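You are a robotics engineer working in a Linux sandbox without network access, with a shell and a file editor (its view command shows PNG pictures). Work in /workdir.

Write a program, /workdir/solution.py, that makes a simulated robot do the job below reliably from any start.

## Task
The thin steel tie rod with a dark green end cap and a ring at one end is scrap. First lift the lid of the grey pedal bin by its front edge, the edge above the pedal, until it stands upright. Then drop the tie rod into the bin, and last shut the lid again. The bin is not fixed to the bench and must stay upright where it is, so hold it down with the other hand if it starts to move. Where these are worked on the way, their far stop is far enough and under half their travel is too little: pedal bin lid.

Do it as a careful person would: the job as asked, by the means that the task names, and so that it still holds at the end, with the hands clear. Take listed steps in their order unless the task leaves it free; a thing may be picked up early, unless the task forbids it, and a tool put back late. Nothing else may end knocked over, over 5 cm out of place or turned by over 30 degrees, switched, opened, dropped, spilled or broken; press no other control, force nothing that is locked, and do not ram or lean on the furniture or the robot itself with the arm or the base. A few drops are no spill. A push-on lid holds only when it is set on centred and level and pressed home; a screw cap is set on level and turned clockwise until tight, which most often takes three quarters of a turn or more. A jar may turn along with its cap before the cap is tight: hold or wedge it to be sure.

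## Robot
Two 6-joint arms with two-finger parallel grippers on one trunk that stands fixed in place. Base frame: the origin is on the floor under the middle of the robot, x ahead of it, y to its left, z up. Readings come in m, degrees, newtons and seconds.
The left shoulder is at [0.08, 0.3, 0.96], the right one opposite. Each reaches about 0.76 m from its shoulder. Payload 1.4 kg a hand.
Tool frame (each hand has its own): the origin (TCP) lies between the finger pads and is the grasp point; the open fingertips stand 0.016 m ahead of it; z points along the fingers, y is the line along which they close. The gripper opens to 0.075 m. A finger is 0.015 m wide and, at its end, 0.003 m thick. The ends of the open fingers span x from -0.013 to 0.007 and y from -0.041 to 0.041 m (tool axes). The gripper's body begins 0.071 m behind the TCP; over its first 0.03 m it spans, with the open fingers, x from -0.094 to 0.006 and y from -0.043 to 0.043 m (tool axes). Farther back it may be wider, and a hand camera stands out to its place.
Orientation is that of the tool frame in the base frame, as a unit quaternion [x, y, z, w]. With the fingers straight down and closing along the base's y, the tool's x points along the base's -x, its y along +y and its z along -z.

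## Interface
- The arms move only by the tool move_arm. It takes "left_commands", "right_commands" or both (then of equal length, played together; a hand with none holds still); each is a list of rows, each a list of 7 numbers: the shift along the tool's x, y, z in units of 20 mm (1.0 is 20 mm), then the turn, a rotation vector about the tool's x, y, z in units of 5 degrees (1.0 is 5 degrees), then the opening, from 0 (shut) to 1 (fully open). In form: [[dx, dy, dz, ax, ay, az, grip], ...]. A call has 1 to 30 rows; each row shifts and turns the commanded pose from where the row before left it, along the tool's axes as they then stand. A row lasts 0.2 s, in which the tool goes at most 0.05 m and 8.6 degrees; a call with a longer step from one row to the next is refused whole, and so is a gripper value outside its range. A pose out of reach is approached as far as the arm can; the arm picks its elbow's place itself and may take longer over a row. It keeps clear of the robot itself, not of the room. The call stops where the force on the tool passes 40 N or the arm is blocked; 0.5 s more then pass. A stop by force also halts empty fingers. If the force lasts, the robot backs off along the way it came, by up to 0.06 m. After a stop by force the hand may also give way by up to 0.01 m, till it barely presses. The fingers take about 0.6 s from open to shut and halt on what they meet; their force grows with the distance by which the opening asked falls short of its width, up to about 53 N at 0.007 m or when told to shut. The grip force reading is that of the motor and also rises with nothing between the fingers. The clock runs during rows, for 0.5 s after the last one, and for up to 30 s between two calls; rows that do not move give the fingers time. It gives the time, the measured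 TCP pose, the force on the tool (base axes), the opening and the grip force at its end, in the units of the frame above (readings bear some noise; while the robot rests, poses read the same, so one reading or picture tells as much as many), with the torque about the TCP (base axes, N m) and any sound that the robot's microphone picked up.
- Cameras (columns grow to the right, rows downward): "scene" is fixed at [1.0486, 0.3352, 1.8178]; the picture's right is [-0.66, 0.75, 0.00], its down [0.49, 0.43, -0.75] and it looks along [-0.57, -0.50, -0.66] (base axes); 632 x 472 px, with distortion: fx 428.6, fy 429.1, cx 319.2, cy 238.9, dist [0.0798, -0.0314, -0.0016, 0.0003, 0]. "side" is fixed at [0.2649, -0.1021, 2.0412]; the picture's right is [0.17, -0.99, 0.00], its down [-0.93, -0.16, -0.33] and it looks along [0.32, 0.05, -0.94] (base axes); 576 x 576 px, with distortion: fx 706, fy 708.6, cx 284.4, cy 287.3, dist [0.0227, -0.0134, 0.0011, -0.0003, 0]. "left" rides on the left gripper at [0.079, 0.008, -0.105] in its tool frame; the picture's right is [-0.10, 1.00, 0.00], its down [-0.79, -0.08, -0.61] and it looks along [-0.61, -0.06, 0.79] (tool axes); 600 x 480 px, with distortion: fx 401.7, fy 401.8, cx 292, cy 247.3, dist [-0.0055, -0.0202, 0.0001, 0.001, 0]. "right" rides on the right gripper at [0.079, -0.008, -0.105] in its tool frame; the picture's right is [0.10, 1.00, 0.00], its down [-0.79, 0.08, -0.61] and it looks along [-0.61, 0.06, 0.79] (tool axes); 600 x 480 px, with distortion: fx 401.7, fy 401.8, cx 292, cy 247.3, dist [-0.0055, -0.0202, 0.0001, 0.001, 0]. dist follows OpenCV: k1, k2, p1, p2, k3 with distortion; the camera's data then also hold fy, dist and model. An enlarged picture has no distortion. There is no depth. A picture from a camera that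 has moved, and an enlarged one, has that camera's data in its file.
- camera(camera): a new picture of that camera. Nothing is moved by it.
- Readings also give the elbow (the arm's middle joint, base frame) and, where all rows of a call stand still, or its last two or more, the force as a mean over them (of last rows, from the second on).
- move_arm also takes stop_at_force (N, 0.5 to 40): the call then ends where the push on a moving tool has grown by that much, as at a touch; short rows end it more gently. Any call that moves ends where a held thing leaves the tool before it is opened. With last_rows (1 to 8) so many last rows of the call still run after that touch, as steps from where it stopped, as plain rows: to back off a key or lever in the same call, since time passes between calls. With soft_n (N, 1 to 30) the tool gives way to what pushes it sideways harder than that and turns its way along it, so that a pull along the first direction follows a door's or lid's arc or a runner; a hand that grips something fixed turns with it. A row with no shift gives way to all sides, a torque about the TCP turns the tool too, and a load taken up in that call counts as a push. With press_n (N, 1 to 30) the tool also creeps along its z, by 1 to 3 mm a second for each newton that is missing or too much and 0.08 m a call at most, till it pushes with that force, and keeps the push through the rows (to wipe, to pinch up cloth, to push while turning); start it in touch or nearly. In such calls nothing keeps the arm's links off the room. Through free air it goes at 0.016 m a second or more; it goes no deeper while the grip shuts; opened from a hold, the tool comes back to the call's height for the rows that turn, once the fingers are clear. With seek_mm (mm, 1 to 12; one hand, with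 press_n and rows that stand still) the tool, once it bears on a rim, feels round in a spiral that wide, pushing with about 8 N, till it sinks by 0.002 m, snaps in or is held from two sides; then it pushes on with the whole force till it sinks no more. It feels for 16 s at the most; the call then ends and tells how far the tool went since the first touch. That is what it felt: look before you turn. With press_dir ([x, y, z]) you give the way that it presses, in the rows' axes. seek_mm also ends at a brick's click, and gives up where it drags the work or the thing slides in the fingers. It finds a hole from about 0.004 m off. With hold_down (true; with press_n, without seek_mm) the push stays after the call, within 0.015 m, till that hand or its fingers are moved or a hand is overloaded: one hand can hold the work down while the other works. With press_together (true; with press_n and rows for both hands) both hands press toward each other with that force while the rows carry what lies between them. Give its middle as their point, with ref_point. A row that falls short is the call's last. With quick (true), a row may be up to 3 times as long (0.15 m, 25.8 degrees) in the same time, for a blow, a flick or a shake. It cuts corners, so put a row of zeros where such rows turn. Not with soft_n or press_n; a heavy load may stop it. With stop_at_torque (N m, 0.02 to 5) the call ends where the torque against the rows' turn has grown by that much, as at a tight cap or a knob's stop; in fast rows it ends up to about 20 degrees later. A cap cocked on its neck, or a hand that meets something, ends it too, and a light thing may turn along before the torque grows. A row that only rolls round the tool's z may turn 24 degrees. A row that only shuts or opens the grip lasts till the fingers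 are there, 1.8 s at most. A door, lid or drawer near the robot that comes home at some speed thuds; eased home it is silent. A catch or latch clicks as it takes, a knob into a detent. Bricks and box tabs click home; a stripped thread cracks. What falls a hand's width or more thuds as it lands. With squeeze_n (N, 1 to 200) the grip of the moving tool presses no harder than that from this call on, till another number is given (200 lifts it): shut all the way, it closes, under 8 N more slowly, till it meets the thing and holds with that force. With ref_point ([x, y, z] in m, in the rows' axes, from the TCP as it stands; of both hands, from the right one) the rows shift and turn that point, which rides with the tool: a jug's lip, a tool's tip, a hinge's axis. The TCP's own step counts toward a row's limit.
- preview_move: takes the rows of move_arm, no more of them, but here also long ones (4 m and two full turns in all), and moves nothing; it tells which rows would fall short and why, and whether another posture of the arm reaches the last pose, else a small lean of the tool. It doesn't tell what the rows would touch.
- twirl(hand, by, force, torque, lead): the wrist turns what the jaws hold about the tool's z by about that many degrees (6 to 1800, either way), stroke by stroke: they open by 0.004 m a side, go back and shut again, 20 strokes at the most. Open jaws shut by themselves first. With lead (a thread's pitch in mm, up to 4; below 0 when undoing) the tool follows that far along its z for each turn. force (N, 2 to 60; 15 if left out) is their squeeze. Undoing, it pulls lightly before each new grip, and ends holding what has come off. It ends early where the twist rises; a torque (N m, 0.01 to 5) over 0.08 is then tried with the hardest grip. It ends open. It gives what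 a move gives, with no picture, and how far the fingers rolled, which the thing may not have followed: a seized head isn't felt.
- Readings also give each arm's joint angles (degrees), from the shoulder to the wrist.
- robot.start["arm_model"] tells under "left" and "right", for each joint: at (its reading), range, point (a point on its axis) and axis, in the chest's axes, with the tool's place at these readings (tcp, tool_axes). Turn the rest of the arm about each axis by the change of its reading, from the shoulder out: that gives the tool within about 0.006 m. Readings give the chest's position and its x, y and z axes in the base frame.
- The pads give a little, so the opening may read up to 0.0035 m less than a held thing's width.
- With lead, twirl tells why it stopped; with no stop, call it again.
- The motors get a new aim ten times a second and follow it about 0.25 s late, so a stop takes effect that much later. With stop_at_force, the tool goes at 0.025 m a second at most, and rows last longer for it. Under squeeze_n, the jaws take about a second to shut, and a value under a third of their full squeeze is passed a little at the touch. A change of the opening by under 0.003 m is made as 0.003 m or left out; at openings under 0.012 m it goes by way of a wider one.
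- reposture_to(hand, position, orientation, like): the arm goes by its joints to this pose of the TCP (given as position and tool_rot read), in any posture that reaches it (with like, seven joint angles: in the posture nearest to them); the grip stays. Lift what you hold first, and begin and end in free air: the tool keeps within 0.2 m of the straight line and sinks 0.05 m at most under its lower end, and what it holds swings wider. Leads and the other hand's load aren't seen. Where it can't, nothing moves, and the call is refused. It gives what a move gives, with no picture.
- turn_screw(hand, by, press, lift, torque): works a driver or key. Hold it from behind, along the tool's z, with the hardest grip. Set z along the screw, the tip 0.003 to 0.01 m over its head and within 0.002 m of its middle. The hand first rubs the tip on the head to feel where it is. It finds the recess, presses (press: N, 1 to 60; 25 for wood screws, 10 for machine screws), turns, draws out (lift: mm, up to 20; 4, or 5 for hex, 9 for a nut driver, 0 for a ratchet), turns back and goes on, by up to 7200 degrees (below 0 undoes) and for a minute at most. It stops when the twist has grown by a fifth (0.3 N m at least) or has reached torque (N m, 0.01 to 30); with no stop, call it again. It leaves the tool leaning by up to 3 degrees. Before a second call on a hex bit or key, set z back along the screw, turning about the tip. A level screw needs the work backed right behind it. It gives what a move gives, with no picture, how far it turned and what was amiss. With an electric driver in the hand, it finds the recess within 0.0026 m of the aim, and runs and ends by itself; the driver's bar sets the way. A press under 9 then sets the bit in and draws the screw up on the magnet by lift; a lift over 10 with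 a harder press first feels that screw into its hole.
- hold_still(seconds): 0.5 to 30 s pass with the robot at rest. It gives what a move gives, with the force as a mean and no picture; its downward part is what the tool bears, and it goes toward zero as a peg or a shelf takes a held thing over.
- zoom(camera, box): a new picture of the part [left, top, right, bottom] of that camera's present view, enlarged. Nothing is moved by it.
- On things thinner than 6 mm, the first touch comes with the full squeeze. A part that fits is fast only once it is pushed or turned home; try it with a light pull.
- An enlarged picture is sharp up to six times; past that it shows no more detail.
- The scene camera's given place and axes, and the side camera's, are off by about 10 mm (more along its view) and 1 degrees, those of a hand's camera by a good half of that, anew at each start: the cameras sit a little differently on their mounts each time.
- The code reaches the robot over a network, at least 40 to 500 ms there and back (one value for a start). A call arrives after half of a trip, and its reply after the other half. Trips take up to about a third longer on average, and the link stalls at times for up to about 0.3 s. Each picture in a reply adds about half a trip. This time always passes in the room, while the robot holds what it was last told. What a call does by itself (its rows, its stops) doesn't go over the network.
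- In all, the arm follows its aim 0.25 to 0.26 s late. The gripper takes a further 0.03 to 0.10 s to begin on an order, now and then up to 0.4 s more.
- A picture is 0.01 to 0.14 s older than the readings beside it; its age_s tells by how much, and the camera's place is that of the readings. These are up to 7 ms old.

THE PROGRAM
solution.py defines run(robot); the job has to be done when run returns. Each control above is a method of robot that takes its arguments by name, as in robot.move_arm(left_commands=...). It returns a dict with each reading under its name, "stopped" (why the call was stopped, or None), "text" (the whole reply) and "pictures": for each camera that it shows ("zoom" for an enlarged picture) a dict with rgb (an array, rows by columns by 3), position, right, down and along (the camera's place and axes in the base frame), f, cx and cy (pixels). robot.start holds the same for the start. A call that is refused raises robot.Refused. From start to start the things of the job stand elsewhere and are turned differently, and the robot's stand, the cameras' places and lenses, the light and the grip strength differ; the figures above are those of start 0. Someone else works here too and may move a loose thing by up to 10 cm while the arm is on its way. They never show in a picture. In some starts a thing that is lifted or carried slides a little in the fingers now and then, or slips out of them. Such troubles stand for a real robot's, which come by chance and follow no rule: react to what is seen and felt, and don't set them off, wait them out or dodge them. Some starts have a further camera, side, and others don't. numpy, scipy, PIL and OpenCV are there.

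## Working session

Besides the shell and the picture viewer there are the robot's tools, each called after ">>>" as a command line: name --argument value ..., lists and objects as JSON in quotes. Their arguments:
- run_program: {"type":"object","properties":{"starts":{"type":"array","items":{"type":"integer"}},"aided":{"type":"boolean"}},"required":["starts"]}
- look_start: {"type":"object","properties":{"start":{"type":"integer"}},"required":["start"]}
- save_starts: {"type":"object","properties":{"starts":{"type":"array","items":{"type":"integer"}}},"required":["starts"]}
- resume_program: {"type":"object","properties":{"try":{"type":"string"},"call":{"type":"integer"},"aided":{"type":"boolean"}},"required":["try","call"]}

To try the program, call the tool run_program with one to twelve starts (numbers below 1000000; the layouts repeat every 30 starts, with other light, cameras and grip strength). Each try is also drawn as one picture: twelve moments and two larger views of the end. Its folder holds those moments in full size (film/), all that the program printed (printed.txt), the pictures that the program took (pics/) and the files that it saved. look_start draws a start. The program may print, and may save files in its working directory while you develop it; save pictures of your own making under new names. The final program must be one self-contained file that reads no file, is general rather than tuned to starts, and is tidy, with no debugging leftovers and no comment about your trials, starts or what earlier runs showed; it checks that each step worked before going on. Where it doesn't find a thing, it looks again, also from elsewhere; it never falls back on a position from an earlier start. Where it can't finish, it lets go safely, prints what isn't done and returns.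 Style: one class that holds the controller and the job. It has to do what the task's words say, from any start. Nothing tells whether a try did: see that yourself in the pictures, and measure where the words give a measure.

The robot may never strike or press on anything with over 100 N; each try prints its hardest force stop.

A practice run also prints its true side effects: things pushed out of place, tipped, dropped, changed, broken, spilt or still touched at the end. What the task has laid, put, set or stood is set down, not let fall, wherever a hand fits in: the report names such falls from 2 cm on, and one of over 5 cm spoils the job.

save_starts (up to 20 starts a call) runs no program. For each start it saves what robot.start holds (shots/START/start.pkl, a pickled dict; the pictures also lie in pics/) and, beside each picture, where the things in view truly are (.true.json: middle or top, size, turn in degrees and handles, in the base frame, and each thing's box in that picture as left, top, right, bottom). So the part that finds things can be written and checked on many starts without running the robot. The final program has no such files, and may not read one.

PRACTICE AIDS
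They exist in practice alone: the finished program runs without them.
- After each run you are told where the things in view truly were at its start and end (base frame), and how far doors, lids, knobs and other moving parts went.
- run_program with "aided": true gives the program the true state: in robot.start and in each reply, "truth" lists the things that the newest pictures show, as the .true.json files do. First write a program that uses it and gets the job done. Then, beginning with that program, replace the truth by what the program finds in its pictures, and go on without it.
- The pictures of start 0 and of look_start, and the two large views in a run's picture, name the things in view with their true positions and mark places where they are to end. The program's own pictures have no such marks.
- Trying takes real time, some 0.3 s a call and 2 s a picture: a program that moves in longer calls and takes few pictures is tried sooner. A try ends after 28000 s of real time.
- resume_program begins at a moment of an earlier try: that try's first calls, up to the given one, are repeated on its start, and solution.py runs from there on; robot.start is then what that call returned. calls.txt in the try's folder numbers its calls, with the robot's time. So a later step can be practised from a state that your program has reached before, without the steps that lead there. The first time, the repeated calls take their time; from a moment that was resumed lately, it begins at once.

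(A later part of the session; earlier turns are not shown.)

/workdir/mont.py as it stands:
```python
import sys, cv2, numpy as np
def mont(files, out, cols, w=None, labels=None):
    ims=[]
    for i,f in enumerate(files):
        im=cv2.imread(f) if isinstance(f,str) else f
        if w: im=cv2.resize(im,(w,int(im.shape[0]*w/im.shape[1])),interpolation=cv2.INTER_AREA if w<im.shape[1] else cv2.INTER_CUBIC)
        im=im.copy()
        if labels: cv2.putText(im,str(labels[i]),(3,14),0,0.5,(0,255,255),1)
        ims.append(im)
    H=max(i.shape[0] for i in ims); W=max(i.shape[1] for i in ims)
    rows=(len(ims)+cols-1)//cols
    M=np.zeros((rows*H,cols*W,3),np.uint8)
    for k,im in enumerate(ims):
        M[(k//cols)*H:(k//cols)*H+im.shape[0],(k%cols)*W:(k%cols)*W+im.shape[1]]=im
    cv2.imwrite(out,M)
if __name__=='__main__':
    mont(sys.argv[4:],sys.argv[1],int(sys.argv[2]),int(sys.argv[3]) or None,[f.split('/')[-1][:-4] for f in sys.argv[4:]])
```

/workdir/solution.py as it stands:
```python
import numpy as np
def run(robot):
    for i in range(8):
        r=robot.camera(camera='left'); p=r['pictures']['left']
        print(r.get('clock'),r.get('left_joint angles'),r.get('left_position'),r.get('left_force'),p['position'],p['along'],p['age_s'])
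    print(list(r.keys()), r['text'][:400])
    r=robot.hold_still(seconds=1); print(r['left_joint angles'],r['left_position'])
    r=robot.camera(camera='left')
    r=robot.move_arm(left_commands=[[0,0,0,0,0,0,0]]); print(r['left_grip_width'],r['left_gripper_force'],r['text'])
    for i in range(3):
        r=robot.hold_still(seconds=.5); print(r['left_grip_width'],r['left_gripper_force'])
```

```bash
    return M,seen,1000*(np.linalg.inv(T)@pl)[:3,3],v,outline(v,b(pl,0))
E
cat > t22.py <<'E'
from dev import *
# rod acceptance on true and false spots
for s in STARTS:
    D=load(s); cap=np.array(tr(D['rodfar'],'tie rod end cap')['centre'])
    for k in ('rod_scene','rod_side','rodfar','rodnear','shut_scene','shut_side','up_side'):
        e=D[k]
        if not k.startswith('rodf') and not k.startswith('rodn'): v=make_view(e['pic'])
        else:
            T=tool(e,'left'); v=make_view(e['pic'],calib(e['pic'],T,.075)[0]); v['masks']=[(FINGER,p[2]) for p in finger_parts(T,.075)]
        for sp in cap_spots(v,.75)[:3]:
            pl,sl,seen=fit_rod(v,sp,range(0,360,5))
            c,a=(dark_green(v,carry(pl,circle(r,0))[None]).mean() for r in (.008,.032))
            true=np.linalg.norm(sp-cap)<.09
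            ok=seen.get("cap", 0) > 0.5 and seen.get("shaft", 0) > 0.4 and c-a > 0.45
            if true or (c-a>.3): print(s,k,'T' if true else 'F',ok,np.round(1000*(pl[:3,3]-cap)),round(heading(pl),1),round(sl,1),[round(seen.get(n,-1),2) for n in('cap','shaft','ring','eye')],round(c,2),round(a,2))
E
python3 t22.py
```

```text
1 rod_scene T True [ 17. -21.  -1.] -0.1 -0.7 [0.84, 0.55, 0.73, 0.74] 0.93 0.0
1 rod_side T True [ 0. -1. -4.] 0.5 -0.6 [0.86, 0.76, 0.69, 0.9] 0.94 0.0
1 rod_side F False [169. -24.  -5.] 164.8 0.6 [0.17, 0.15, -1, -1] 0.37 0.04
1 rodfar T True [  8. -11.  -2.] -2.0 -0.1 [0.88, 0.72, 0.77, 0.62] 0.85 0.0
1 rodfar F False [421. -73.  -1.] -80.2 80.5 [0.34, 0.79, 0.78, 0.8] 0.99 0.28
1 rodfar F False [373. 111.   0.] 109.8 79.6 [0.38, 0.58, 0.76, 0.73] 1.0 0.34
1 rodnear T True [ 7. -8.  2.] -2.0 0.5 [0.58, 0.56, 0.7, 0.46] 0.8 0.01
1 shut_scene T True [ 18. -20.   1.] -0.0 0.4 [0.75, 0.94, 0.82, 0.9] 0.91 0.0
1 shut_scene F False [341. 354.  -1.] -45.0 31.4 [0.37, 0.78, 0.54, 0.69] 0.98 0.37
1 shut_scene F False [413. 285.   0.] -34.7 47.7 [0.29, 0.72, 0.61, 0.45] 0.86 0.38
1 shut_side T True [ 0. -1. -3.] 0.3 -0.1 [0.93, 0.83, -1, -1] 0.58 0.0
1 shut_side F True [ 324. -405.    2.] -4.2 -0.5 [0.54, 0.7, 0.19, 0.11] 0.93 0.32
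1 shut_side F False [ 340. -323.    2.] 10.6 -0.2 [0.45, 0.67, 0.16, 0.11] 0.69 0.09
1 up_side T True [ 0. -1. -2.] -0.1 -1.4 [0.91, 0.88, 0.93, 0.92] 0.95 0.0
1 up_side F False [ 311. -409.   -3.] 44.7 80.5 [0.5, 0.63, 0.59, 0.61] 0.96 0.32
1 up_side F False [ 234. -857.   -1.] -109.3 47.6 [0.22, 0.47, 0.54, 0.64] 0.63 0.06
2 rod_scene T True [ -0. -35.  -3.] -0.2 -1.5 [0.81, 0.6, 0.63, 0.8] 0.92 0.0
2 rod_scene F False [175.  22.   2.] -134.8 0.0 [0.14, 0.24, -1, -1] 0.51 0.09
2 rod_side T True [-7.  3. -5.] 1.0 -0.7 [0.81, 0.8, 0.68, 0.83] 0.92 0.0
2 rodfar T True [ 14. -16.   2.] 0.1 0.6 [0.8, 0.67, 0.83, 0.56] 0.89 0.0
2 rodfar F False [413. 131.   0.] 110.1 80.2 [0.19, 0.66, 0.66, 0.86] 1.0 0.38
2 rodfar F False [ 257. -131.    0.] -84.6 79.8 [0.22, 0.28, 0.1, 0.16] 0.47 0.12
2 rodnear T True [  4. -14.   6.] 0.3 1.8 [0.66, 0.72, 0.66, 0.7] 0.95 0.0
2 shut_scene T True [  1. -35.   0.] -0.4 -0.2 [0.72, 0.85, 0.82, 0.92] 0.91 0.0
2 shut_scene F True [ 288. -351.    3.] 9.1 16.1 [0.56, 0.44, 0.78, 0.92] 0.77 0.27
2 shut_scene F False [ 273. -437.    0.] 74.4 80.4 [0.43, 0.79, 0.43, 0.59] 1.0 0.47
2 shut_side F True [ 329. -407.    3.] -10.3 -0.3 [0.62, 0.67, 0.18, 0.11] 0.95 0.21
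2 shut_side F False [ 408. -409.    1.] -169.8 0.2 [0.26, 0.8, 0.18, 0.2] 0.97 0.18
2 shut_side F False [ 314. -314.   -0.] 15.0 -0.1 [0.5, 0.57, 0.17, 0.02] 0.62 0.09
2 up_side T True [-7.  3. -2.] 0.4 -1.5 [0.83, 0.85, 0.86, 0.81] 0.92 0.0
2 up_side F True [ 319. -411.   -3.] -130.3 0.2 [0.57, 0.62, 0.36, 0.54] 0.83 0.23
2 up_side F False [ 406. -409.   -2.] -169.1 -0.3 [0.41, 0.82, 0.24, 0.34] 0.98 0.22
3 rod_scene T True [ 9.  6. -4.] -0.8 0.4 [0.86, 0.56, 0.82, 0.53] 0.96 0.0
3 rod_side T True [ 9.  4. -2.] -0.2 -0.7 [0.81, 0.8, 0.64, 0.85] 0.93 0.0
3 rodfar T True [ 4.  1. -3.] 0.3 -0.5 [0.83, 0.72, 0.81, 0.65] 0.9 0.0
3 rodfar F False [ 421. -103.    1.] -64.7 79.8 [0.3, 0.86, 0.38, 0.58] 0.78 0.16
3 rodfar F False [228. 239.   2.] -134.9 16.2 [0.17, 0.14, 0.34, 0.33] 0.42 0.0
3 rodnear T True [ 3. -0.  3.] 0.5 -1.4 [0.79, 0.73, 0.73, 0.67] 0.94 0.08
3 rodnear F False [184. -89.   2.] -99.3 80.1 [0.43, 0.24, 0.6, 0.52] 0.42 0.12
3 shut_scene T True [ 9.  6. -3.] -0.3 0.3 [0.86, 0.85, 0.83, 0.77] 0.97 0.0
3 shut_scene F False [192.  47.   1.] 84.2 79.7 [0.4, 0.19, 0.14, 0.03] 0.74 0.09
3 shut_scene F False [185.  -9.  -0.] -85.0 64.0 [0.07, 0.44, -1, -1] 0.55 0.11
3 shut_side T True [ 9.  5. -1.] -0.4 -1.1 [0.86, 0.89, 0.89, 0.95] 0.94 0.0
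3 shut_side F False [352. -79.   0.] 29.7 48.7 [0.27, 0.51, 0.56, 0.53] 0.87 0.25
3 shut_side F False [230.  88.   0.] 91.2 80.4 [0.43, 0.29, 0.25, 0.16] 0.91 0.25
3 up_side T True [ 9.  5. -1.] -0.5 -1.0 [0.85, 0.83, 0.84, 0.93] 0.96 0.0
3 up_side F False [ 297. -389.   -0.] 9.0 -0.1 [0.27, 0.79, 0.41, 0.57] 0.82 0.36
3 up_side F False [238. 357.   0.] 120.3 80.3 [0.19, 0.22, 0.38, 0.18] 0.47 0.09
5 rod_scene T False [-31.  -6.  -2.] -1.2 -1.4 [0.82, 0.24, 0.69, 0.78] 0.92 0.0
5 rod_side T True [ -0. -10.  -1.] 0.7 -0.2 [0.87, 0.79, 0.67, 0.86] 0.87 0.0
5 rodfar T True [  7. -10.  -1.] 3.6 -0.5 [0.89, 0.75, 0.79, 0.7] 0.85 0.0
5 rodfar F False [337. 313.   1.] 30.0 -0.1 [0.65, -1, 0.72, 0.51] 0.66 0.03
5 rodfar F False [391. -33.  -0.] -90.2 80.5 [0.4, 0.63, 0.67, 0.82] 0.99 0.26
5 rodnear T True [12. -8. -1.] 3.3 1.4 [0.55, 0.76, 0.82, 0.35] 0.79 0.01
5 rodnear F False [337. 294.   0.] 30.0 16.2 [0.6, 0.31, 0.76, 0.71] 0.96 0.22
5 rodnear F False [453. 361.   1.] 24.7 80.1 [-1, 0.22, 0.37, 0.4] 0.63 0.08
5 shut_scene T False [-31.  -6.   0.] -0.7 -1.2 [0.77, 0.37, 0.87, 0.83] 0.91 0.0
5 shut_scene F False [335. -89.   4.] 20.6 -1.2 [0.27, 0.69, 0.16, 0.02] 0.53 0.0
5 shut_scene F True [ 245. -354.   -2.] 19.8 15.4 [0.54, 0.64, 0.46, 0.31] 0.83 0.31
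5 shut_side T False [ -0. -10.  -2.] 0.7 -0.7 [0.87, 0.84, 0.85, 0.96] 0.45 0.0
5 shut_side F False [ 357. -420.    1.] 24.7 80.7 [0.39, 0.76, 0.44, 0.58] 0.7 0.1
5 shut_side F False [ 290. -436.    3.] 48.9 80.5 [0.43, 0.7, 0.41, 0.44] 0.5 0.17
5 up_side T True [ -0. -10.  -1.] 0.4 -1.1 [0.81, 0.85, 0.84, 0.85] 0.87 0.0
5 up_side F False [ 398. -421.    2.] 10.6 79.7 [0.31, 0.83, 0.58, 0.5] 0.52 0.09
5 up_side F False [ 290. -442.    3.] -169.7 80.3 [0.42, 0.8, 0.47, 0.37] 0.58 0.15
7 rod_scene T True [-43.  -3.  -5.] 2.1 0.2 [0.81, 0.76, 0.73, 0.78] 0.97 0.0
7 rod_scene F False [162. -34.   1.] 119.7 -0.6 [0.44, 0.24, 0.35, -1] 0.91 0.25
7 rod_scene F False [146.   8.  -0.] -80.0 -1.4 [0.38, 0.24, 0.61, 0.19] 0.89 0.29
7 rod_side T True [11.  3. -3.] 0.2 -0.4 [0.91, 0.73, 0.73, 0.88] 0.91 0.0
7 rodfar T True [ 17. -15.   1.] 0.0 1.9 [0.78, 0.69, 0.85, 0.73] 0.89 0.0
7 rodfar F False [417. 125.   3.] 110.1 79.6 [0.29, 0.77, 0.7, 0.72] 0.79 0.32
7 rodnear T True [ 16. -13.   3.] -0.1 5.9 [0.51, 0.58, 0.74, 0.65] 0.93 0.08
7 shut_scene T True [-43.  -3.  -4.] 1.5 0.3 [0.82, 0.92, 0.85, 0.84] 0.99 0.0
7 shut_scene F False [ 211. -841.    1.] -109.8 0.2 [0.26, 0.26, 0.25, 0.36] 0.82 0.11
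7 shut_scene F False [ 332. -317.   -5.] -179.5 14.9 [0.39, 0.62, 0.72, 0.52] 0.59 0.16
7 shut_side T True [11.  3. -1.] -0.5 -0.8 [0.89, 0.79, 0.88, 0.94] 0.92 0.0
7 shut_side F False [332. -82.  -6.] 31.8 80.9 [0.3, 0.4, 0.27, 0.18] 0.89 0.18
7 shut_side F True [ 363. -400.    3.] -10.0 -0.8 [0.64, 0.86, 0.22, 0.24] 0.67 0.14
7 up_side T True [11.  3. -1.] -0.5 -1.0 [0.93, 0.86, 0.92, 0.9] 0.92 0.0
7 up_side F True [ 355. -401.   -2.] -139.5 0.1 [0.57, 0.7, 0.54, 0.45] 0.78 0.15
7 up_side F False [ 399. -400.   -0.] -159.7 -0.0 [0.45, 0.81, 0.39, 0.32] 0.91 0.2
12 rod_scene T True [-2.  8. -3.] 0.2 -1.2 [0.82, 0.65, 0.62, 0.69] 0.97 0.0
12 rod_scene F False [174.  16.   0.] -104.1 0.6 [0.48, 0.31, -1, -1] 0.83 0.1
12 rod_side T True [11.  1. -1.] 0.0 -0.5 [0.89, 0.67, 0.67, 0.82] 0.88 0.0
12 rodfar T False [ 77. -35.  -3.] -5.2 0.6 [0.27, 0.62, 0.52, 0.33] 0.94 0.17
12 rodnear T True [-17.  -2.  -7.] -2.6 -0.4 [0.78, 0.65, 0.74, 0.56] 0.93 0.0
12 rodnear F False [ 264. -256.   -2.] -34.6 31.8 [0.52, 0.02, 0.18, 0.3] 0.59 0.16
12 rodnear F False [271. 249.  -1.] 30.0 0.0 [0.01, -1, 0.24, 0.27] 0.39 0.01
12 shut_scene F False [ 267. -339.    2.] 175.0 64.7 [0.4, 0.59, 0.52, 0.47] 0.71 0.16
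12 shut_scene F False [ 180. -283.   -1.] -80.0 80.1 [0.34, 0.55, 0.35, 0.45] 0.66 0.14
12 shut_scene F False [ 331. -336.    3.] -5.9 64.0 [0.29, 0.63, 0.63, 0.73] 0.71 0.25
12 shut_side T True [11.  2. -1.] -0.6 -1.0 [0.85, 0.83, 0.92, 0.92] 0.91 0.0
12 shut_side F True [ 305. -410.   -1.] 50.8 80.3 [0.51, 0.63, 0.24, 0.33] 0.97 0.3
12 shut_side F False [ 257. -454.    1.] -149.3 79.3 [0.44, 0.71, 0.42, 0.43] 0.85 0.18
12 up_side T True [11.  2. -0.] -0.6 -1.3 [0.91, 0.86, 0.89, 0.87] 0.93 0.0
12 up_side F False [ 276. -430.    0.] 14.2 -0.8 [0.45, 0.64, 0.42, 0.27] 0.9 0.25
12 up_side F False [ 322. -403.    2.] -135.5 1.2 [0.41, 0.74, 0.29, 0.46] 0.99 0.38
14 rod_scene T True [-18.  14.  -1.] -0.3 1.1 [0.86, 0.73, 0.73, 0.57] 0.99 0.0
14 rod_scene F False [144.  91.  -2.] 84.5 63.7 [0.56, 0.26, 0.02, 0.04] 0.49 0.02
14 rod_side T True [-1. -6. -3.] -0.0 -0.7 [0.85, 0.64, 0.65, 0.88] 0.92 0.0
14 rodfar T True [ 10. -11.  -0.] -2.4 0.1 [0.86, 0.69, 0.84, 0.66] 0.89 0.0
14 rodfar F False [453. 370.   0.] 29.8 48.0 [0.12, 0.15, 0.62, 0.42] 0.81 0.25
14 rodfar F False [375.  92.   2.] 110.1 80.8 [0.4, 0.68, 0.71, 0.53] 0.95 0.36
14 rodnear T True [10. -9.  3.] -2.2 1.8 [0.58, 0.67, 0.72, 0.61] 0.97 0.07
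14 rodnear F False [453. 338.   1.] 0.1 15.8 [0.17, 0.63, 0.78, 0.74] 1.0 0.59
14 shut_scene T True [-20.  15.  -3.] 0.4 1.2 [0.91, 0.92, 0.84, 0.87] 0.98 0.0
14 shut_scene F False [151.  54.  -1.] -95.0 -0.0 [0.41, 0.42, -1, -1] 0.58 0.14
14 shut_scene F False [ 159. -165.   -0.] -35.2 81.4 [0.29, 0.7, 0.27, 0.5] 0.47 0.08
14 shut_side T True [-1. -6. -2.] -0.6 -1.5 [0.83, 0.86, 0.92, 0.93] 0.93 0.0
14 shut_side F True [ 313. -405.    1.] 44.8 80.2 [0.52, 0.72, 0.41, 0.45] 1.0 0.29
14 shut_side F True [ 341. -332.    5.] 15.1 16.0 [0.57, 0.55, 0.0, 0.01] 0.58 0.05
14 up_side T True [-1. -6. -0.] -0.6 -1.4 [0.86, 0.86, 0.89, 0.84] 0.94 0.0
14 up_side F False [ 252. -452.    1.] 25.3 -0.6 [0.43, 0.72, 0.52, 0.57] 0.93 0.14
14 up_side F True [ 303. -410.    1.] -156.7 -0.1 [0.57, 0.54, 0.48, 0.45] 1.0 0.39
17 rod_scene T True [-18.  21.  -1.] 0.8 -3.3 [0.56, 0.8, 0.53, 0.78] 0.99 0.0
17 rod_side T True [-3.  3. -1.] 0.7 -0.3 [0.88, 0.66, 0.67, 0.88] 0.89 0.0
17 rodfar T True [ 5. -2. -4.] -4.4 -0.7 [0.89, 0.63, 0.83, 0.62] 0.87 0.0
17 rodfar F False [343. 101.   2.] 104.0 81.0 [0.43, 0.68, 0.68, 0.67] 0.95 0.36
17 rodfar F False [366. -71.  -1.] -90.3 78.1 [0.32, 0.66, 0.7, 0.74] 1.0 0.3
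17 rodnear T True [2. 0. 1.] -3.8 -0.7 [0.76, 0.71, 0.66, 0.5] 0.84 0.0
17 shut_scene F False [ 208. -783.    0.] 159.9 80.1 [0.22, 0.75, 0.37, 0.37] 0.81 0.29
17 shut_scene F False [ 171. -264.    3.] 105.5 0.2 [0.34, 0.47, 0.69, 0.46] 0.53 0.15
17 shut_side T True [-3.  3. -2.] -0.1 -1.1 [0.91, 0.77, 0.91, 0.89] 0.9 0.0
17 shut_side F False [ 401. -399.    3.] -19.2 -0.3 [0.26, 0.81, 0.22, 0.09] 0.98 0.06
17 shut_side F False [326. -87.  -1.] 174.9 -0.3 [0.34, 0.53, 0.47, 0.39] 0.5 0.14
17 up_side T True [-3.  3. -1.] -0.2 -1.0 [0.93, 0.74, 0.9, 0.92] 0.91 0.0
17 up_side F False [ 389. -399.    1.] -140.6 -0.2 [0.49, 0.68, 0.46, 0.27] 0.99 0.07
17 up_side F False [ 273. -893.    1.] 134.7 -0.1 [0.53, 0.36, 0.32, 0.17] 0.53 0.06
```

```bash
cd /workdir; ls; wc -l src/*.py; cat build.py; cat src/head.py src/vision.py
```

```text
body.py
build.py
data
dev.py
kin.py
lib.py
mont.py
pics
runs
shape.pkl
shape.py
shape2.py
shots
show.py
solution.py
src
src_old
start0
t1.py
t10.py
t11.py
t12.py
t13.py
t14.py
t15.py
t16.py
t17.py
t18.py
t19.py
t2.py
t20.py
t21.py
t22.py
t3.py
t4.py
t5.py
t6.py
t7.py
t8.py
t9.py
   71 src/arm.py
   13 src/head.py
  565 src/job.py
  167 src/models.py
  243 src/vision.py
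 1059 total
import sys
parts=[open(f'/workdir/src/{n}.py').read().strip('\n') for n in ('head','vision','models','arm','job')]
text='\n\n\n'.join(parts)+'\n'
open('/workdir/src/all.py','w').write(text)
for extra in sys.argv[1:]: text+='\n\n'+open(extra).read()
open('/workdir/solution.py','w').write(text)
"""Lift the pedal bin's lid by its front edge, drop the tie rod into the bin and shut the lid again.

Things are found by fitting models of their shapes to the edges in the pictures: roughly with the fixed cameras,
then closely with the camera of the hand that takes them. Poses are 4 x 4 matrices, in metres; angles are in degrees.
"""
from itertools import product

import cv2
import numpy as np
from scipy.spatial import ConvexHull
from scipy.spatial.transform import Rotation

HANDS = ("left", "right")
def unit(v):
    v = np.asarray(v, float)
    return v / np.linalg.norm(v, axis=-1, keepdims=True)


def turn(axis, degrees):
    return Rotation.from_rotvec(unit(axis) * np.radians(degrees)).as_matrix()


def pose(position=(0, 0, 0), axes=np.eye(3)):
    matrix = np.eye(4)
    matrix[:3, :3], matrix[:3, 3] = axes, position
    return matrix


def carry(matrix, points):
    return np.asarray(points, float) @ matrix[:3, :3].T + matrix[:3, 3]


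def circle(radius, height, count=96):
    a = np.linspace(0, 2 * np.pi, count + 1)
    return np.c_[radius * np.cos(a), radius * np.sin(a), np.full(count + 1, height)]


def convex(points):
    """A convex solid: its corners and the planes of its faces."""
    points = np.asarray(points, float)
    hull = ConvexHull(points)
    return points[hull.vertices], np.unique(hull.equations.round(5), axis=0)


def lathed(profile, count=72):
    return convex(np.vstack([circle(r, z, count) for r, z in profile]))


def slab(half_width, y0, y1, z0, z1, corner):
    return convex(np.vstack([circle(corner, z, 16) + [x, y, 0] for z in (z0, z1)
                             for x in (corner - half_width, half_width - corner) for y in (y0 + corner, y1 - corner)]))


def make_view(picture, mount=np.eye(4)):
    """An undistorted picture with its camera; mount corrects the camera's given place.

    Its masks (solids with their places) and balls (x, y, z, radius) stand for things that hide others."""
    rgb = np.ascontiguousarray(picture["rgb"])
    lens = np.array([[picture["f"], 0, picture["cx"]], [0, picture.get("fy", picture["f"]), picture["cy"]], [0, 0, 1]])
    if picture.get("dist") is not None:
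        size = rgb.shape[1::-1]
        maps = cv2.initUndistortRectifyMap(lens, np.asarray(picture["dist"], float), None, lens, size, cv2.CV_32FC1)
        rgb = cv2.remap(rgb, *maps, cv2.INTER_LINEAR, borderMode=cv2.BORDER_REPLICATE)
    axes = Rotation.from_matrix(np.c_[picture["right"], picture["down"], picture["along"]]).as_matrix()
    tone = np.log(cv2.GaussianBlur(rgb.astype(np.float32), (0, 0), 0.8) + 25)
    return {"rgb": rgb, "tone": tone, "lens": lens, "pose": pose(picture["position"], axes) @ mount,
            "masks": [], "balls": np.zeros((0, 4))}


def project(view, points):
    local = (np.asarray(points, float) - view["pose"][:3, 3]) @ view["pose"][:3, :3]
    depth = local[..., 2]
    return (local @ view["lens"].T)[..., :2] / np.maximum(depth, 1e-3)[..., None], depth


def within(view, pixels, margin=3):
    height, width = view["rgb"].shape[:2]
    return np.all((pixels >= margin) & (pixels <= [width - 1 - margin, height - 1 - margin]), axis=-1)


def sample(image, pixels):
    pixels = np.asarray(pixels, np.float32)
    return cv2.remap(image, pixels[..., 0], pixels[..., 1], cv2.INTER_LINEAR, borderMode=cv2.BORDER_REPLICATE)


def hidden(points, eye, solid, place):
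    """Which points the solid hides from the eye."""
    inverse = np.linalg.inv(place)
    start = carry(inverse, points)
    way = carry(inverse, eye) - start
    planes = solid[1]
    height = start @ planes[:, :3].T + planes[:, 3] + 0.0007
    slope = way @ planes[:, :3].T
    cross = -height / np.where(np.abs(slope) < 1e-9, 1e-9, slope)
    enter = np.where(slope < 0, cross, 0).max(axis=1)
    leave = np.where(slope >= 0, cross, 1).min(axis=1)
    return np.maximum(enter, 0) < np.minimum(leave, 1)


def behind_balls(points, eye, balls):
    """Which points the balls hide from the eye."""
    centres = balls[:, :3] - eye
    along = unit(points - eye) @ centres.T
    nearer = along < np.linalg.norm(points - eye, axis=1)[:, None]
    return (nearer & ((centres ** 2).sum(axis=1) - along ** 2 < balls[:, 3] ** 2)).any(axis=1)


def outline(view, parts, spacing=4.0):
    """Points along the visible edges of the parts, with their normals in the picture.

    A part is (name, shape, place). Its shape is a convex solid, which gives its silhouette, or a line of points."""
    found = []
    for index, (_, shape, place) in enumerate(parts):
        is_solid = isinstance(shape, tuple)
        points = carry(place, shape[0] if is_solid else shape)
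        pixels, depth = project(view, points)
        if is_solid:
            ahead = np.flatnonzero(depth > 0.01)
            if len(ahead) < 3:
                continue
            order = ahead[cv2.convexHull(pixels[ahead].astype(np.float32), returnPoints=False).ravel()]
            order = np.r_[order, order[0]]
            points, pixels, depth = points[order], pixels[order], depth[order]
        steps = np.diff(pixels, axis=0)
        near = within(view, pixels, -600) & (depth > 0.01)
        lengths = np.linalg.norm(steps, axis=1) * (near[1:] | near[:-1]) * (np.minimum(depth[1:], depth[:-1]) > 0.01)
        run = np.r_[0, np.cumsum(lengths)]
        at = np.arange(spacing / 2, run[-1], spacing)
        k = np.searchsorted(run, at) - 1
        t = (at - run[k]) / lengths[k]
        t = t * depth[k] / (t * depth[k] + (1 - t) * depth[k + 1])
        along = steps[k] / lengths[k, None]
        found.append(np.c_[points[k] + t[:, None] * (points[k + 1] - points[k]), along[:, 1], -along[:, 0],
                           np.full(len(k), index)])
    table = np.vstack(found) if found else np.zeros((0, 6))
    pixels, depth = project(view, table[:, :3])
    eye = view["pose"][:3, 3]
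    table = table[within(view, pixels) & (depth > 0.02) & ~behind_balls(table[:, :3], eye, view["balls"])]
    for shape, place in [(part[1], part[2]) for part in parts if isinstance(part[1], tuple)] + view["masks"]:
        table = table[~hidden(table[:, :3], eye, shape, place)]
    return {"points": table[:, :3], "pixels": project(view, table[:, :3])[0], "normals": table[:, 3:5],
            "names": np.array([part[0] for part in parts])[table[:, 5].astype(int)]}


def edge_profiles(view, edges, reach):
    """How strong an edge there is, from 0 to 1, at each pixel step across the outline."""
    steps = np.arange(-reach - 1, reach + 2)
    normals = edges["normals"]
    across = edges["pixels"][:, None] + steps[None, :, None] * normals[:, None]
    sideways = normals[:, None, ::-1] * [1, -1]
    tones = sum(sample(view["tone"], across + shift * sideways) for shift in (-1.5, 0, 1.5)) / 3
    change = tones[:, 2:] - tones[:, :-2]
    size = np.sqrt(change.mean(axis=2) ** 2 + 6 * change.var(axis=2))
    return size ** 2 / (size ** 2 + 0.08 ** 2), size


def match_edges(view, edges, spread):
    """For each outline point: the offset in pixels to the likeliest edge, and how much to trust it."""
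    reach = int(np.ceil(2.5 * spread)) + 1
    strength, size = edge_profiles(view, edges, reach)
    peak = (size[:, 1:-1] >= size[:, :-2]) & (size[:, 1:-1] > size[:, 2:])
    steps = np.arange(1 - reach, reach)
    trust = strength[:, 1:-1] * peak * np.exp(-0.5 * (steps / spread) ** 2)
    best = (trust * size[:, 1:-1] ** 0.3).argmax(axis=1)
    rows = np.arange(len(best))
    a, b, c = (size[rows, best + i] for i in range(3))
    return steps[best] + np.clip(0.5 * (a - c) / np.minimum(a - 2 * b + c, -1e-6), -0.5, 0.5), trust[rows, best]


def edge_field(view, blur):
    """The doubled direction of the edges about each pixel, scaled by their strength."""
    light = view["tone"].mean(axis=2, keepdims=True)
    channels = np.dstack([light, 1.4 * (view["tone"] - light)])
    across, down = (cv2.Sobel(channels, cv2.CV_32F, dx, 1 - dx, ksize=1) for dx in (1, 0))
    doubled = ((across + 1j * down) ** 2).sum(axis=2)
    doubled /= np.abs(doubled) + 0.08 ** 2
    return cv2.GaussianBlur(np.dstack([doubled.real, doubled.imag]).astype(np.float32), (0, 0), blur)


def field_score(view, field, points, normals):
    """How well each set of points lies on edges that have the given normals."""
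    pixels = project(view, points)[0]
    doubled = np.c_[normals[:, 0] ** 2 - normals[:, 1] ** 2, 2 * normals[:, 0] * normals[:, 1]]
    return ((sample(field, pixels) * doubled).sum(axis=-1) * within(view, pixels)) @ np.ones(len(normals))


def nudge(place, centre, change):
    """The place after a shift and a turn about centre, given as six numbers."""
    axes = Rotation.from_rotvec(change[3:6]).as_matrix()
    return pose(centre - axes @ centre + change[:3], axes) @ place


def weights_of(edges):
    """Small parts count as much as their few points would not."""
    names, which, counts = np.unique(edges["names"], return_inverse=True, return_counts=True)
    return (counts.mean() / np.maximum(counts, 8))[which] ** 0.5


def fit(view, build, place, centre, sigmas, tries=4):
    """Fit the parts that build(place, joint) gives to the picture's edges.

    The model may shift, turn about centre and move at its joint, each by about its sigma (m and degrees; three,
    three and one). Gives the new place, the joint's change, and the share of each part's outline that was seen."""
    sigmas = np.asarray(sigmas, float) * np.r_[1, 1, 1, np.full(4, np.pi / 180)] + 1e-6

    def edges_at(change, spacing):
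        return outline(view, build(nudge(place, centre, change), np.degrees(change[6])), spacing)

    def motions(edges, change):
        """How each point moves with each of the seven numbers."""
        points, moved = edges["points"], nudge(place, centre, change)
        table = np.zeros((7,) + points.shape)
        table[:3] = np.eye(3)[:, None]
        table[3:6] = np.cross(np.eye(3)[:, None], points - centre - change[:3])
        for before, after in zip(build(moved, np.degrees(change[6])), build(moved, np.degrees(change[6] + 1e-4))):
            own = edges["names"] == before[0]
            table[6, own] = (carry(after[2] @ np.linalg.inv(before[2]), points[own]) - points[own]) / 1e-4
        return table

    def refine(change):
        for spread in (6, 4, 3, 2, 1.5, 1.5):
            edges = edges_at(change, 5)
            if len(edges["points"]) < 12:
                return -1, change, {}
            offsets, trust = match_edges(view, edges, spread)
            shifted = project(view, edges["points"] + 1e-5 * motions(edges, change))[0]
            slopes = ((shifted - edges["pixels"]) * edges["normals"]).sum(axis=2).T / 1e-5
            base = trust * weights_of(edges) * 0.4 / spread ** 2
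            weight = base
            for _ in range(4):
                step = np.linalg.solve(slopes.T @ (slopes * weight[:, None]) + np.diag(sigmas ** -2),
                                       slopes.T @ (weight * offsets) - change / sigmas ** 2)
                weight = base / (1 + ((offsets - slopes @ step) / (0.6 * spread)) ** 2) ** 2
            change = change + step
        seen = {name: float(trust[edges["names"] == name].mean()) for name in set(edges["names"].tolist())
                if (edges["names"] == name).sum() >= 3}
        seen["all"] = float(np.average(trust, weights=weights_of(edges)))
        return seen["all"] - 0.004 * ((change / sigmas) ** 2).sum(), change, seen

    first = edges_at(np.zeros(7), 8)
    guesses = [np.zeros(7)]
    if len(first["points"]) >= 12:
        random = np.random.default_rng(0)
        table = motions(first, np.zeros(7))
        changes = random.normal(size=(3000, 7)) * sigmas
        for blur, scatter in ((7, 0.35), (4, 0.15), (2.5, 0)):
            score = field_score(view, edge_field(view, blur), first["points"] + np.tensordot(changes, table, 1),
                                first["normals"]) * blur / len(first["points"])
            changes = changes[np.argsort(0.002 * ((changes / sigmas) ** 2).sum(axis=1) - score)[:60]]
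            if scatter:
                changes = np.repeat(changes, 40, axis=0) + random.normal(size=(2400, 7)) * sigmas * scatter
        while len(changes) and len(guesses) <= tries:
            guesses.append(changes[0])
            changes = changes[np.linalg.norm((changes - changes[0]) / sigmas, axis=1) > 1.2]
    _, change, seen = max((refine(guess) for guess in guesses), key=lambda result: result[0])
    return nudge(place, centre, change), np.degrees(change[6]), seen
```

```bash
cd /workdir; cat src/models.py
```

```text
USUAL_BENCH = 0.75
# The bin, in a frame at the middle of its foot, with y toward the pedal and z up.
BIN_RADIUS, BIN_HEIGHT = 0.126, 0.3455
HINGE = np.array([0, -0.125, 0.349])
TAB = np.array([0, 0.1385, 0.352])
BODY = lathed([(0.1225, 0.002), (0.1225, 0.344)])
FOOT = lathed([(0.1228, 0.001), (0.1228, 0.023)])
LID = lathed([(0.1236, 0.346), (0.1256, 0.349), (0.1256, 0.3552), (0.119, 0.3615), (0.11, 0.37), (0.098, 0.3746),
              (0.082, 0.3786), (0.055, 0.3825), (0.02, 0.3835)])
TAB_PLATE = slab(0.0367, 0.11, 0.1454, 0.35, 0.3544, 0.0108)
PEDAL = slab(0.0461, 0.1258, 0.1754, 0.037, 0.043, 0.0115)
HINGE_BLOCK = slab(0.0387, -0.1295, -0.115, 0.324, 0.3567, 0.002)
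BAND_FOOT, BAND_TOP, FOOT_TOP = circle(0.1229, 0.3358), circle(0.1232, BIN_HEIGHT), circle(0.1226, 0.023)

# One open finger in the tool frame: its outline as the hand's camera sees it, and its solid.
FINGER_EDGE = np.array([[5, 59, -47], [5, 55.4, -37.5], [5, 50.7, -26.5], [5, 45.3, -13], [5, 42.2, 3], [4.5, 40.4, 14.5],
                        [4, 39.8, 16], [3.5, 37.5, 14.8], [-1, 37.5, 14.4], [-5.3, 37.5, 13.2], [-8.5, 37.5, 10.3],
                        [-17.2, 37.5, 0.8], [-23.4, 37.5, -9.9], [-29.1, 37.5, -20]]) / 1000
FINGER = convex(np.array([[7, 36, 18], [7, 43, 18], [-9, 36, 18], [7, 36, -72], [7, 68, -72], [-94, 36, -72],
                          [-94, 60, -72]]) / 1000)
FULL_OPENING = 0.075


def lid_place(bin_place, angle):
    axes = turn([1, 0, 0], angle)
    return bin_place @ pose(HINGE - axes @ HINGE, axes)


def bin_parts(place, angle, round_only=False):
    lid = lid_place(place, angle)
    parts = [("body", BODY, place), ("foot", FOOT, place), ("lid", LID, lid),
             ("band", BAND_FOOT, place), ("rim", BAND_TOP, place), ("skirt", FOOT_TOP, place)]
    fittings = [("tab", TAB_PLATE, lid), ("pedal", PEDAL, place), ("hinge", HINGE_BLOCK, place)]
    return parts if round_only else parts + fittings


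def finger_parts(tool, opening):
    shut = pose([0, (opening - FULL_OPENING) / 2, 0])
    return [(name, FINGER_EDGE, tool @ pose(axes=np.diag([1, side, 1])) @ shut) for name, side in zip(HANDS, (-1, 1))]


def upright(place):
    """The same place with its lean taken out."""
    return pose(place[:3, 3], turn([0, 0, 1], heading(place)))


def heading(place):
    return np.degrees(np.arctan2(place[1, 0] - place[0, 1], place[0, 0] + place[1, 1]))


def search_bin(view):
    """Where a shut bin stands within the arms' range, in a picture of the whole scene, or None."""
    field = edge_field(view, 2)
    grid = np.arange(-0.07, 0.0701, 0.007)
    shifts = np.stack(np.meshgrid(grid, grid, np.arange(-0.12, 0.121, 0.03)), -1).reshape(-1, 1, 3)
    leads = []
    for x in np.arange(0.35, 0.9, 0.14):
        for y in np.arange(-0.56, 0.6, 0.14):
            edges = outline(view, bin_parts(pose([x, y, USUAL_BENCH]), 0, True), 8)
            if len(edges["points"]) > 30:
                score = field_score(view, field, edges["points"] + shifts, edges["normals"]) / (len(edges["points"]) + 20)
                leads.append((score.max(), np.array([x, y, USUAL_BENCH]) + shifts[score.argmax(), 0]))
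    best, best_score = None, 0.5
    for _, foot in sorted(leads, key=lambda lead: -lead[0])[:6]:
        place, _, seen = fit(view, lambda place, _: bin_parts(place, 0, True), pose(foot), foot + [0, 0, 0.2],
                             [0.015, 0.015, 0.02, 1, 1, 0, 0], tries=1)
        rgb = sample(view["rgb"], project(view, carry(place, circle(0.08, 0.372, 24)))[0][None])[0].astype(float)
        is_grey = np.median(np.ptp(rgb, axis=1) / (rgb.max(axis=1) + 1)) < 0.25 and np.median(rgb) > 60
        if is_grey and seen.get("all", 0) > best_score:
            best, best_score = place, seen["all"]
    return best


def support(view, parts, names):
    """For points on the outline of the named parts: how well each lies on an edge, less what chance gives."""
    edges = outline(view, parts, 3)
    edges = {key: value[np.isin(edges["names"], names)] for key, value in edges.items()}
    return match_edges(view, edges, 2)[1] - 0.3 if len(edges["names"]) else np.zeros(0)


def fit_shut_bin(view, place):
    """The place and heading of the shut bin that stands at about that place, or None if the picture isn't clear."""
    if place is None:
        return None
    middle = carry(place, [0, 0, 0.2])
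    place = fit(view, lambda place, _: bin_parts(place, 0, True), place, middle, [0.008, 0.008, 0.008, 1, 1, 0, 0])[0]
    turned = [place @ pose(axes=turn([0, 0, 1], angle)) for angle in range(0, 360, 3)]
    scores = [support(view, bin_parts(place, 0), ["tab", "pedal", "hinge"]) for place in turned]
    scores = [score.sum() / (len(score) + 30) for score in scores]
    place, _, seen = fit(view, lambda place, _: bin_parts(place, 0), turned[np.argmax(scores)], middle,
                         [0.004, 0.004, 0.004, 0.7, 0.7, 3, 0])
    return place if max(scores) > 0.15 and seen.get("all", 0) > 0.55 else None


def fit_bin_and_lid(view, place, angles):
    """How well the bin shows near that place with its lid near one of the angles, its place, and the lid's angle."""
    angle = max(angles, key=lambda angle: support(view, bin_parts(place, angle), ["lid", "tab", "rim", "band"]).sum())
    place, change, seen = fit(view, lambda place, more: bin_parts(place, angle + more), place, place[:3, 3],
                              [0.01, 0.01, 0.001, 0.5, 0.5, 2, 2])
    return min(seen.get("all", 0), seen.get("lid", 0)), place, angle + change


def tab_pose(side, slant, back=0.0, inward=0.0, up=0.0, dip=0):
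    """The tool at one end of the lid's tab, in the bin's frame: fingers along the hinge, one over and one under it."""
    axes = pointing([side * np.cos(np.radians(slant)), -np.sin(np.radians(slant))], dip, -90 * side)
    return pose([-side * (0.035 + back - 0.001 * min(slant, 0)), TAB[1] - inward, TAB[2] + up], axes)


# The tie rod, in a frame at the middle of its cap, with x toward its tip. The cap slides along it.
CAP_RADIUS, CAP_TRAVEL = 0.014, 80
CAP = convex(lathed([(0.0115, -0.0155), (0.0142, -0.0112), (0.0138, 0.0128), (0.0128, 0.0145), (0.0113, 0.0155)],
                    24)[0][:, ::-1])
SHAFT = convex(lathed([(0.0017, -0.018), (0.0017, 0.1)], 12)[0][:, ::-1])
RING, EYE = (circle(radius, 0, 32) - [0.031, 0, 0] for radius in (0.0136, 0.0103))
ROD_BALLS = np.array([[-0.035, 0, 0, 0.014], [0, 0, 0, 0.018], [0.095, 0, 0, 0.006]])


def rod_parts(place, slide):
    """The rod with its cap slid so many millimetres away from the ring."""
    steel = place @ pose([-slide / 1000, 0, 0])
    return [("cap", CAP, place), ("shaft", SHAFT, steel), ("ring", RING, steel), ("eye", EYE, steel)]


def dark_green(view, points):
    """From 0 to 1, how much the picture has the cap's colour at these points, given in rows and columns."""
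    pixels, depth = project(view, points)
    red, green, blue = sample(view["rgb"], pixels).astype(np.float32).transpose(2, 0, 1)
    hue = np.clip((np.minimum(green, blue) - red) / (green + red + 20) / 0.12 - 0.1, 0, 1)
    return hue * np.clip((135 - green) / 35, 0, 1) * (within(view, pixels) & (depth > 0.02))


def cap_spots(view, bench):
    """Points on the bench where a dark green spot of the cap's size shows, the clearest first."""
    grid = np.stack(np.meshgrid(np.arange(0.15, 1, 0.002), np.arange(-0.8, 0.8, 0.002), [bench + CAP_RADIUS]), -1)[:, :, 0]
    likeness = dark_green(view, grid)
    contrast = cv2.GaussianBlur(likeness, (0, 0), 4) - 1.5 * cv2.GaussianBlur(likeness, (0, 0), 16)
    peaks = (contrast > 0.15) & (contrast == cv2.dilate(contrast, np.ones((21, 21), np.uint8)))
    return grid[peaks][np.argsort(-contrast[peaks])]


def fit_rod(view, spot, headings):
    """The rod whose cap shows at about that spot in a close picture: its place, its cap's slide, what was seen."""
    pixels_per_mm = view["lens"][0, 0] / project(view, spot)[1] / 1000
    field = edge_field(view, 2 * pixels_per_mm)

    def score(guess):
        edges = outline(view, rod_parts(*guess), 4 * pixels_per_mm)
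        return field_score(view, field, edges["points"][None], edges["normals"])[0] if len(edges["points"]) else 0

    places = [pose(spot, turn([0, 0, 1], angle)) for angle in headings]
    place, slide = max(product(places, range(0, CAP_TRAVEL + 1, 16)), key=score)
    place, change, seen = fit(view, lambda place, more: rod_parts(place, slide + more), place, spot,
                              [0.006, 0.006, 0.012, 2, 3, 4, 5])
    return place, slide + change, seen


def search_rod(view, near, radius, facing=None):
    """The place of the rod's cap within that radius, with x along the longer bare end (or as facing), or None."""
    spots = [spot for spot in cap_spots(view, near[2] - CAP_RADIUS) if np.linalg.norm(spot - near) < radius]
    headings = range(0, 360, 5) if facing is None else [facing + half + more for half in (0, 180) for more in (-8, 0, 8)]
    for spot in spots[:3]:
        place, slide, seen = fit_rod(view, spot, headings)
        cap, around = (dark_green(view, carry(place, circle(r, 0))[None]).mean() for r in (0.008, 0.032))
        if seen.get("cap", 0) > 0.5 and seen.get("shaft", 0) > 0.4 and cap - around > 0.45:
            about = slide > CAP_TRAVEL / 2 if facing is None else np.cos(np.radians(heading(place) - facing)) < 0
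            return upright(place) @ pose(axes=turn([0, 0, 1], 180 * about))
    return None
```

```bash
cd /workdir; cat src/arm.py; cat dev.py
```

```text
# Balls that cover the gripper's body and its camera (tool frame; x, y, z, radius), and those of one shut finger.
HAND_BALLS = np.array([[-0.044, -0.048, -0.088, 0.027], [-0.044, 0.048, -0.088, 0.027], [-0.07, 0, -0.088, 0.03],
                       [-0.018, 0, -0.088, 0.03], [-0.044, 0, -0.13, 0.04], [0.079, 0, -0.105, 0.016],
                       [0.04, 0, -0.115, 0.016]])
FINGER_BALLS = np.array([[-0.002, 0.002, 0.008, 0.009], [-0.009, 0.005, -0.015, 0.017], [-0.025, 0.01, -0.048, 0.03]])
FOREARM_RADIUS = 0.04
LEAST_BEND = 14


def make_arm(start, hand):
    """The arm's joints in the base frame, with limits that keep it off its stops and short of full stretch."""
    model = start["arm_model"][hand]
    joints = [index for index, (low, high) in enumerate(model["range"]) if high > low]
    at, limits, points, axes = (np.array(model[key], float)[joints] for key in ("at", "range", "point", "axis"))
    chest = pose(start["chest position"], np.transpose(start["chest axes"]))
    limits += [5, -5]
    bend = np.degrees(np.arccos(unit(points[2] - points[1]) @ unit(points[3] - points[2])))
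    limits[2, 0] = at[2] - bend + LEAST_BEND
    tool = pose(model["tcp"], Rotation.from_matrix(np.transpose(model["tool_axes"])).as_matrix())
    return {"joints": joints, "at": at, "low": limits[:, 0], "high": limits[:, 1], "points": carry(chest, points),
            "axes": unit(axes) @ chest[:3, :3].T, "tool": chest @ tool}


def posture(arm, angles):
    """For rows of joint angles: the tool's poses, and the joints' points and axes."""
    turns = np.radians(angles - arm["at"])[..., None] * arm["axes"]
    turns = Rotation.from_rotvec(turns.reshape(-1, 3)).as_matrix().reshape(turns.shape + (3,))
    links = np.tile(np.eye(4), turns.shape[:2] + (1, 1))
    links[..., :3, :3] = turns
    links[..., :3, 3] = arm["points"] - np.einsum("njab,jb->nja", turns, arm["points"])
    for joint in range(1, len(arm["at"])):
        links[:, joint] = links[:, joint - 1] @ links[:, joint]
    points, axes = (np.einsum("njab,jb->nja", links[..., :3, :3], arm[key]) for key in ("points", "axes"))
    return links[:, -1] @ arm["tool"], points + links[..., :3, 3], axes


def solve(arm, goals, seed=None):
    """The joint angles that come nearest to each pose of the tool, and by how much they miss it."""
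    angles = np.tile((arm["low"] + arm["high"]) / 2 if seed is None else seed, (len(goals), 1))
    for _ in range(40):
        tools, points, axes = posture(arm, angles)
        twist = Rotation.from_matrix(goals[:, :3, :3] @ tools[:, :3, :3].transpose(0, 2, 1)).as_rotvec()
        error = np.c_[goals[:, :3, 3] - tools[:, :3, 3], 0.2 * twist][..., None]
        slopes = np.concatenate([np.cross(axes, tools[:, None, :3, 3] - points), 0.2 * axes], axis=2)
        for _ in range(2):
            step = np.linalg.solve(slopes @ slopes.transpose(0, 2, 1) + 1e-4 * np.eye(6), slopes @ error)[..., 0]
            slopes[np.where(step < 0, angles <= arm["low"], angles >= arm["high"])] = 0
        step *= 20 / np.maximum(np.abs(step).max(axis=1, keepdims=True), np.radians(20))
        angles = np.clip(angles + step, arm["low"], arm["high"])
    return angles, np.linalg.norm(error, axis=(1, 2))


def other_hand(hand):
    return HANDS[1 - HANDS.index(hand)]


def hand_balls(opening):
    finger = FINGER_BALLS + [0, opening / 2, 0, 0]
    return np.vstack([HAND_BALLS, finger, finger * [1, -1, 1, 1]])


def gap(points, solid, place):
    """How far the points at least are from the solid; below zero inside it."""
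    planes = solid[1] @ np.linalg.inv(place)
    return (points @ planes[:, :3].T + planes[:, 3]).max(axis=-1)


def pointing(direction, pitch, roll=0):
    """Tool axes with the fingers along the direction's heading and pitched down, the camera below unless rolled."""
    yaw = np.degrees(np.arctan2(direction[1], direction[0]))
    return turn([0, 0, 1], yaw) @ turn([0, 1, 0], 90 + pitch) @ turn([0, 0, 1], roll)
import numpy as np, cv2, pickle, json, glob, time
from mont import mont
np.set_printoptions(precision=4,suppress=True,linewidth=200)
for n in ('head','vision','models','arm','job'): exec(compile(open(f'/workdir/src/{n}.py').read(),f'/workdir/src/{n}.py','exec'))
def tr(e,n):
    for t in e['truth'] or []:
        if t['name']==n: return t
def tool(e,h): return pose(e['read'][h+'_position'],Rotation.from_quat(e['read'][h+'_tool_rot']).as_matrix())
def draw(view,edges,k=2,trust=None):
    im=cv2.resize(view['rgb'][...,::-1],None,fx=k,fy=k,interpolation=cv2.INTER_CUBIC)
    for i,p in enumerate(edges['pixels']):
        cv2.circle(im,(int(round((p[0]+.5)*k-.5)),int(round((p[1]+.5)*k-.5))),1,(0,255,0) if trust is None or trust[i]>.3 else (0,0,255),-1)
    return im
STARTS=[1,2,3,5,7,12,14,17]
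def load(s): return pickle.load(open(f'/workdir/data/{s}.pkl','rb'))
def start(s): return pickle.load(open(f'/workdir/shots/{s}/start.pkl','rb'))
def calib(pic,T,w):
    v=make_view(pic)
    b=lambda p,j:finger_parts(p,w)
    pl,_,seen=fit(v,b,T,v['pose'][:3,3],[.006]*3+[.6]*3+[0])
    M=np.linalg.inv(v['pose'])@T@np.linalg.inv(pl)@v['pose']
    return M,seen,1000*(np.linalg.inv(T)@pl)[:3,3],v,outline(v,b(pl,0))
```

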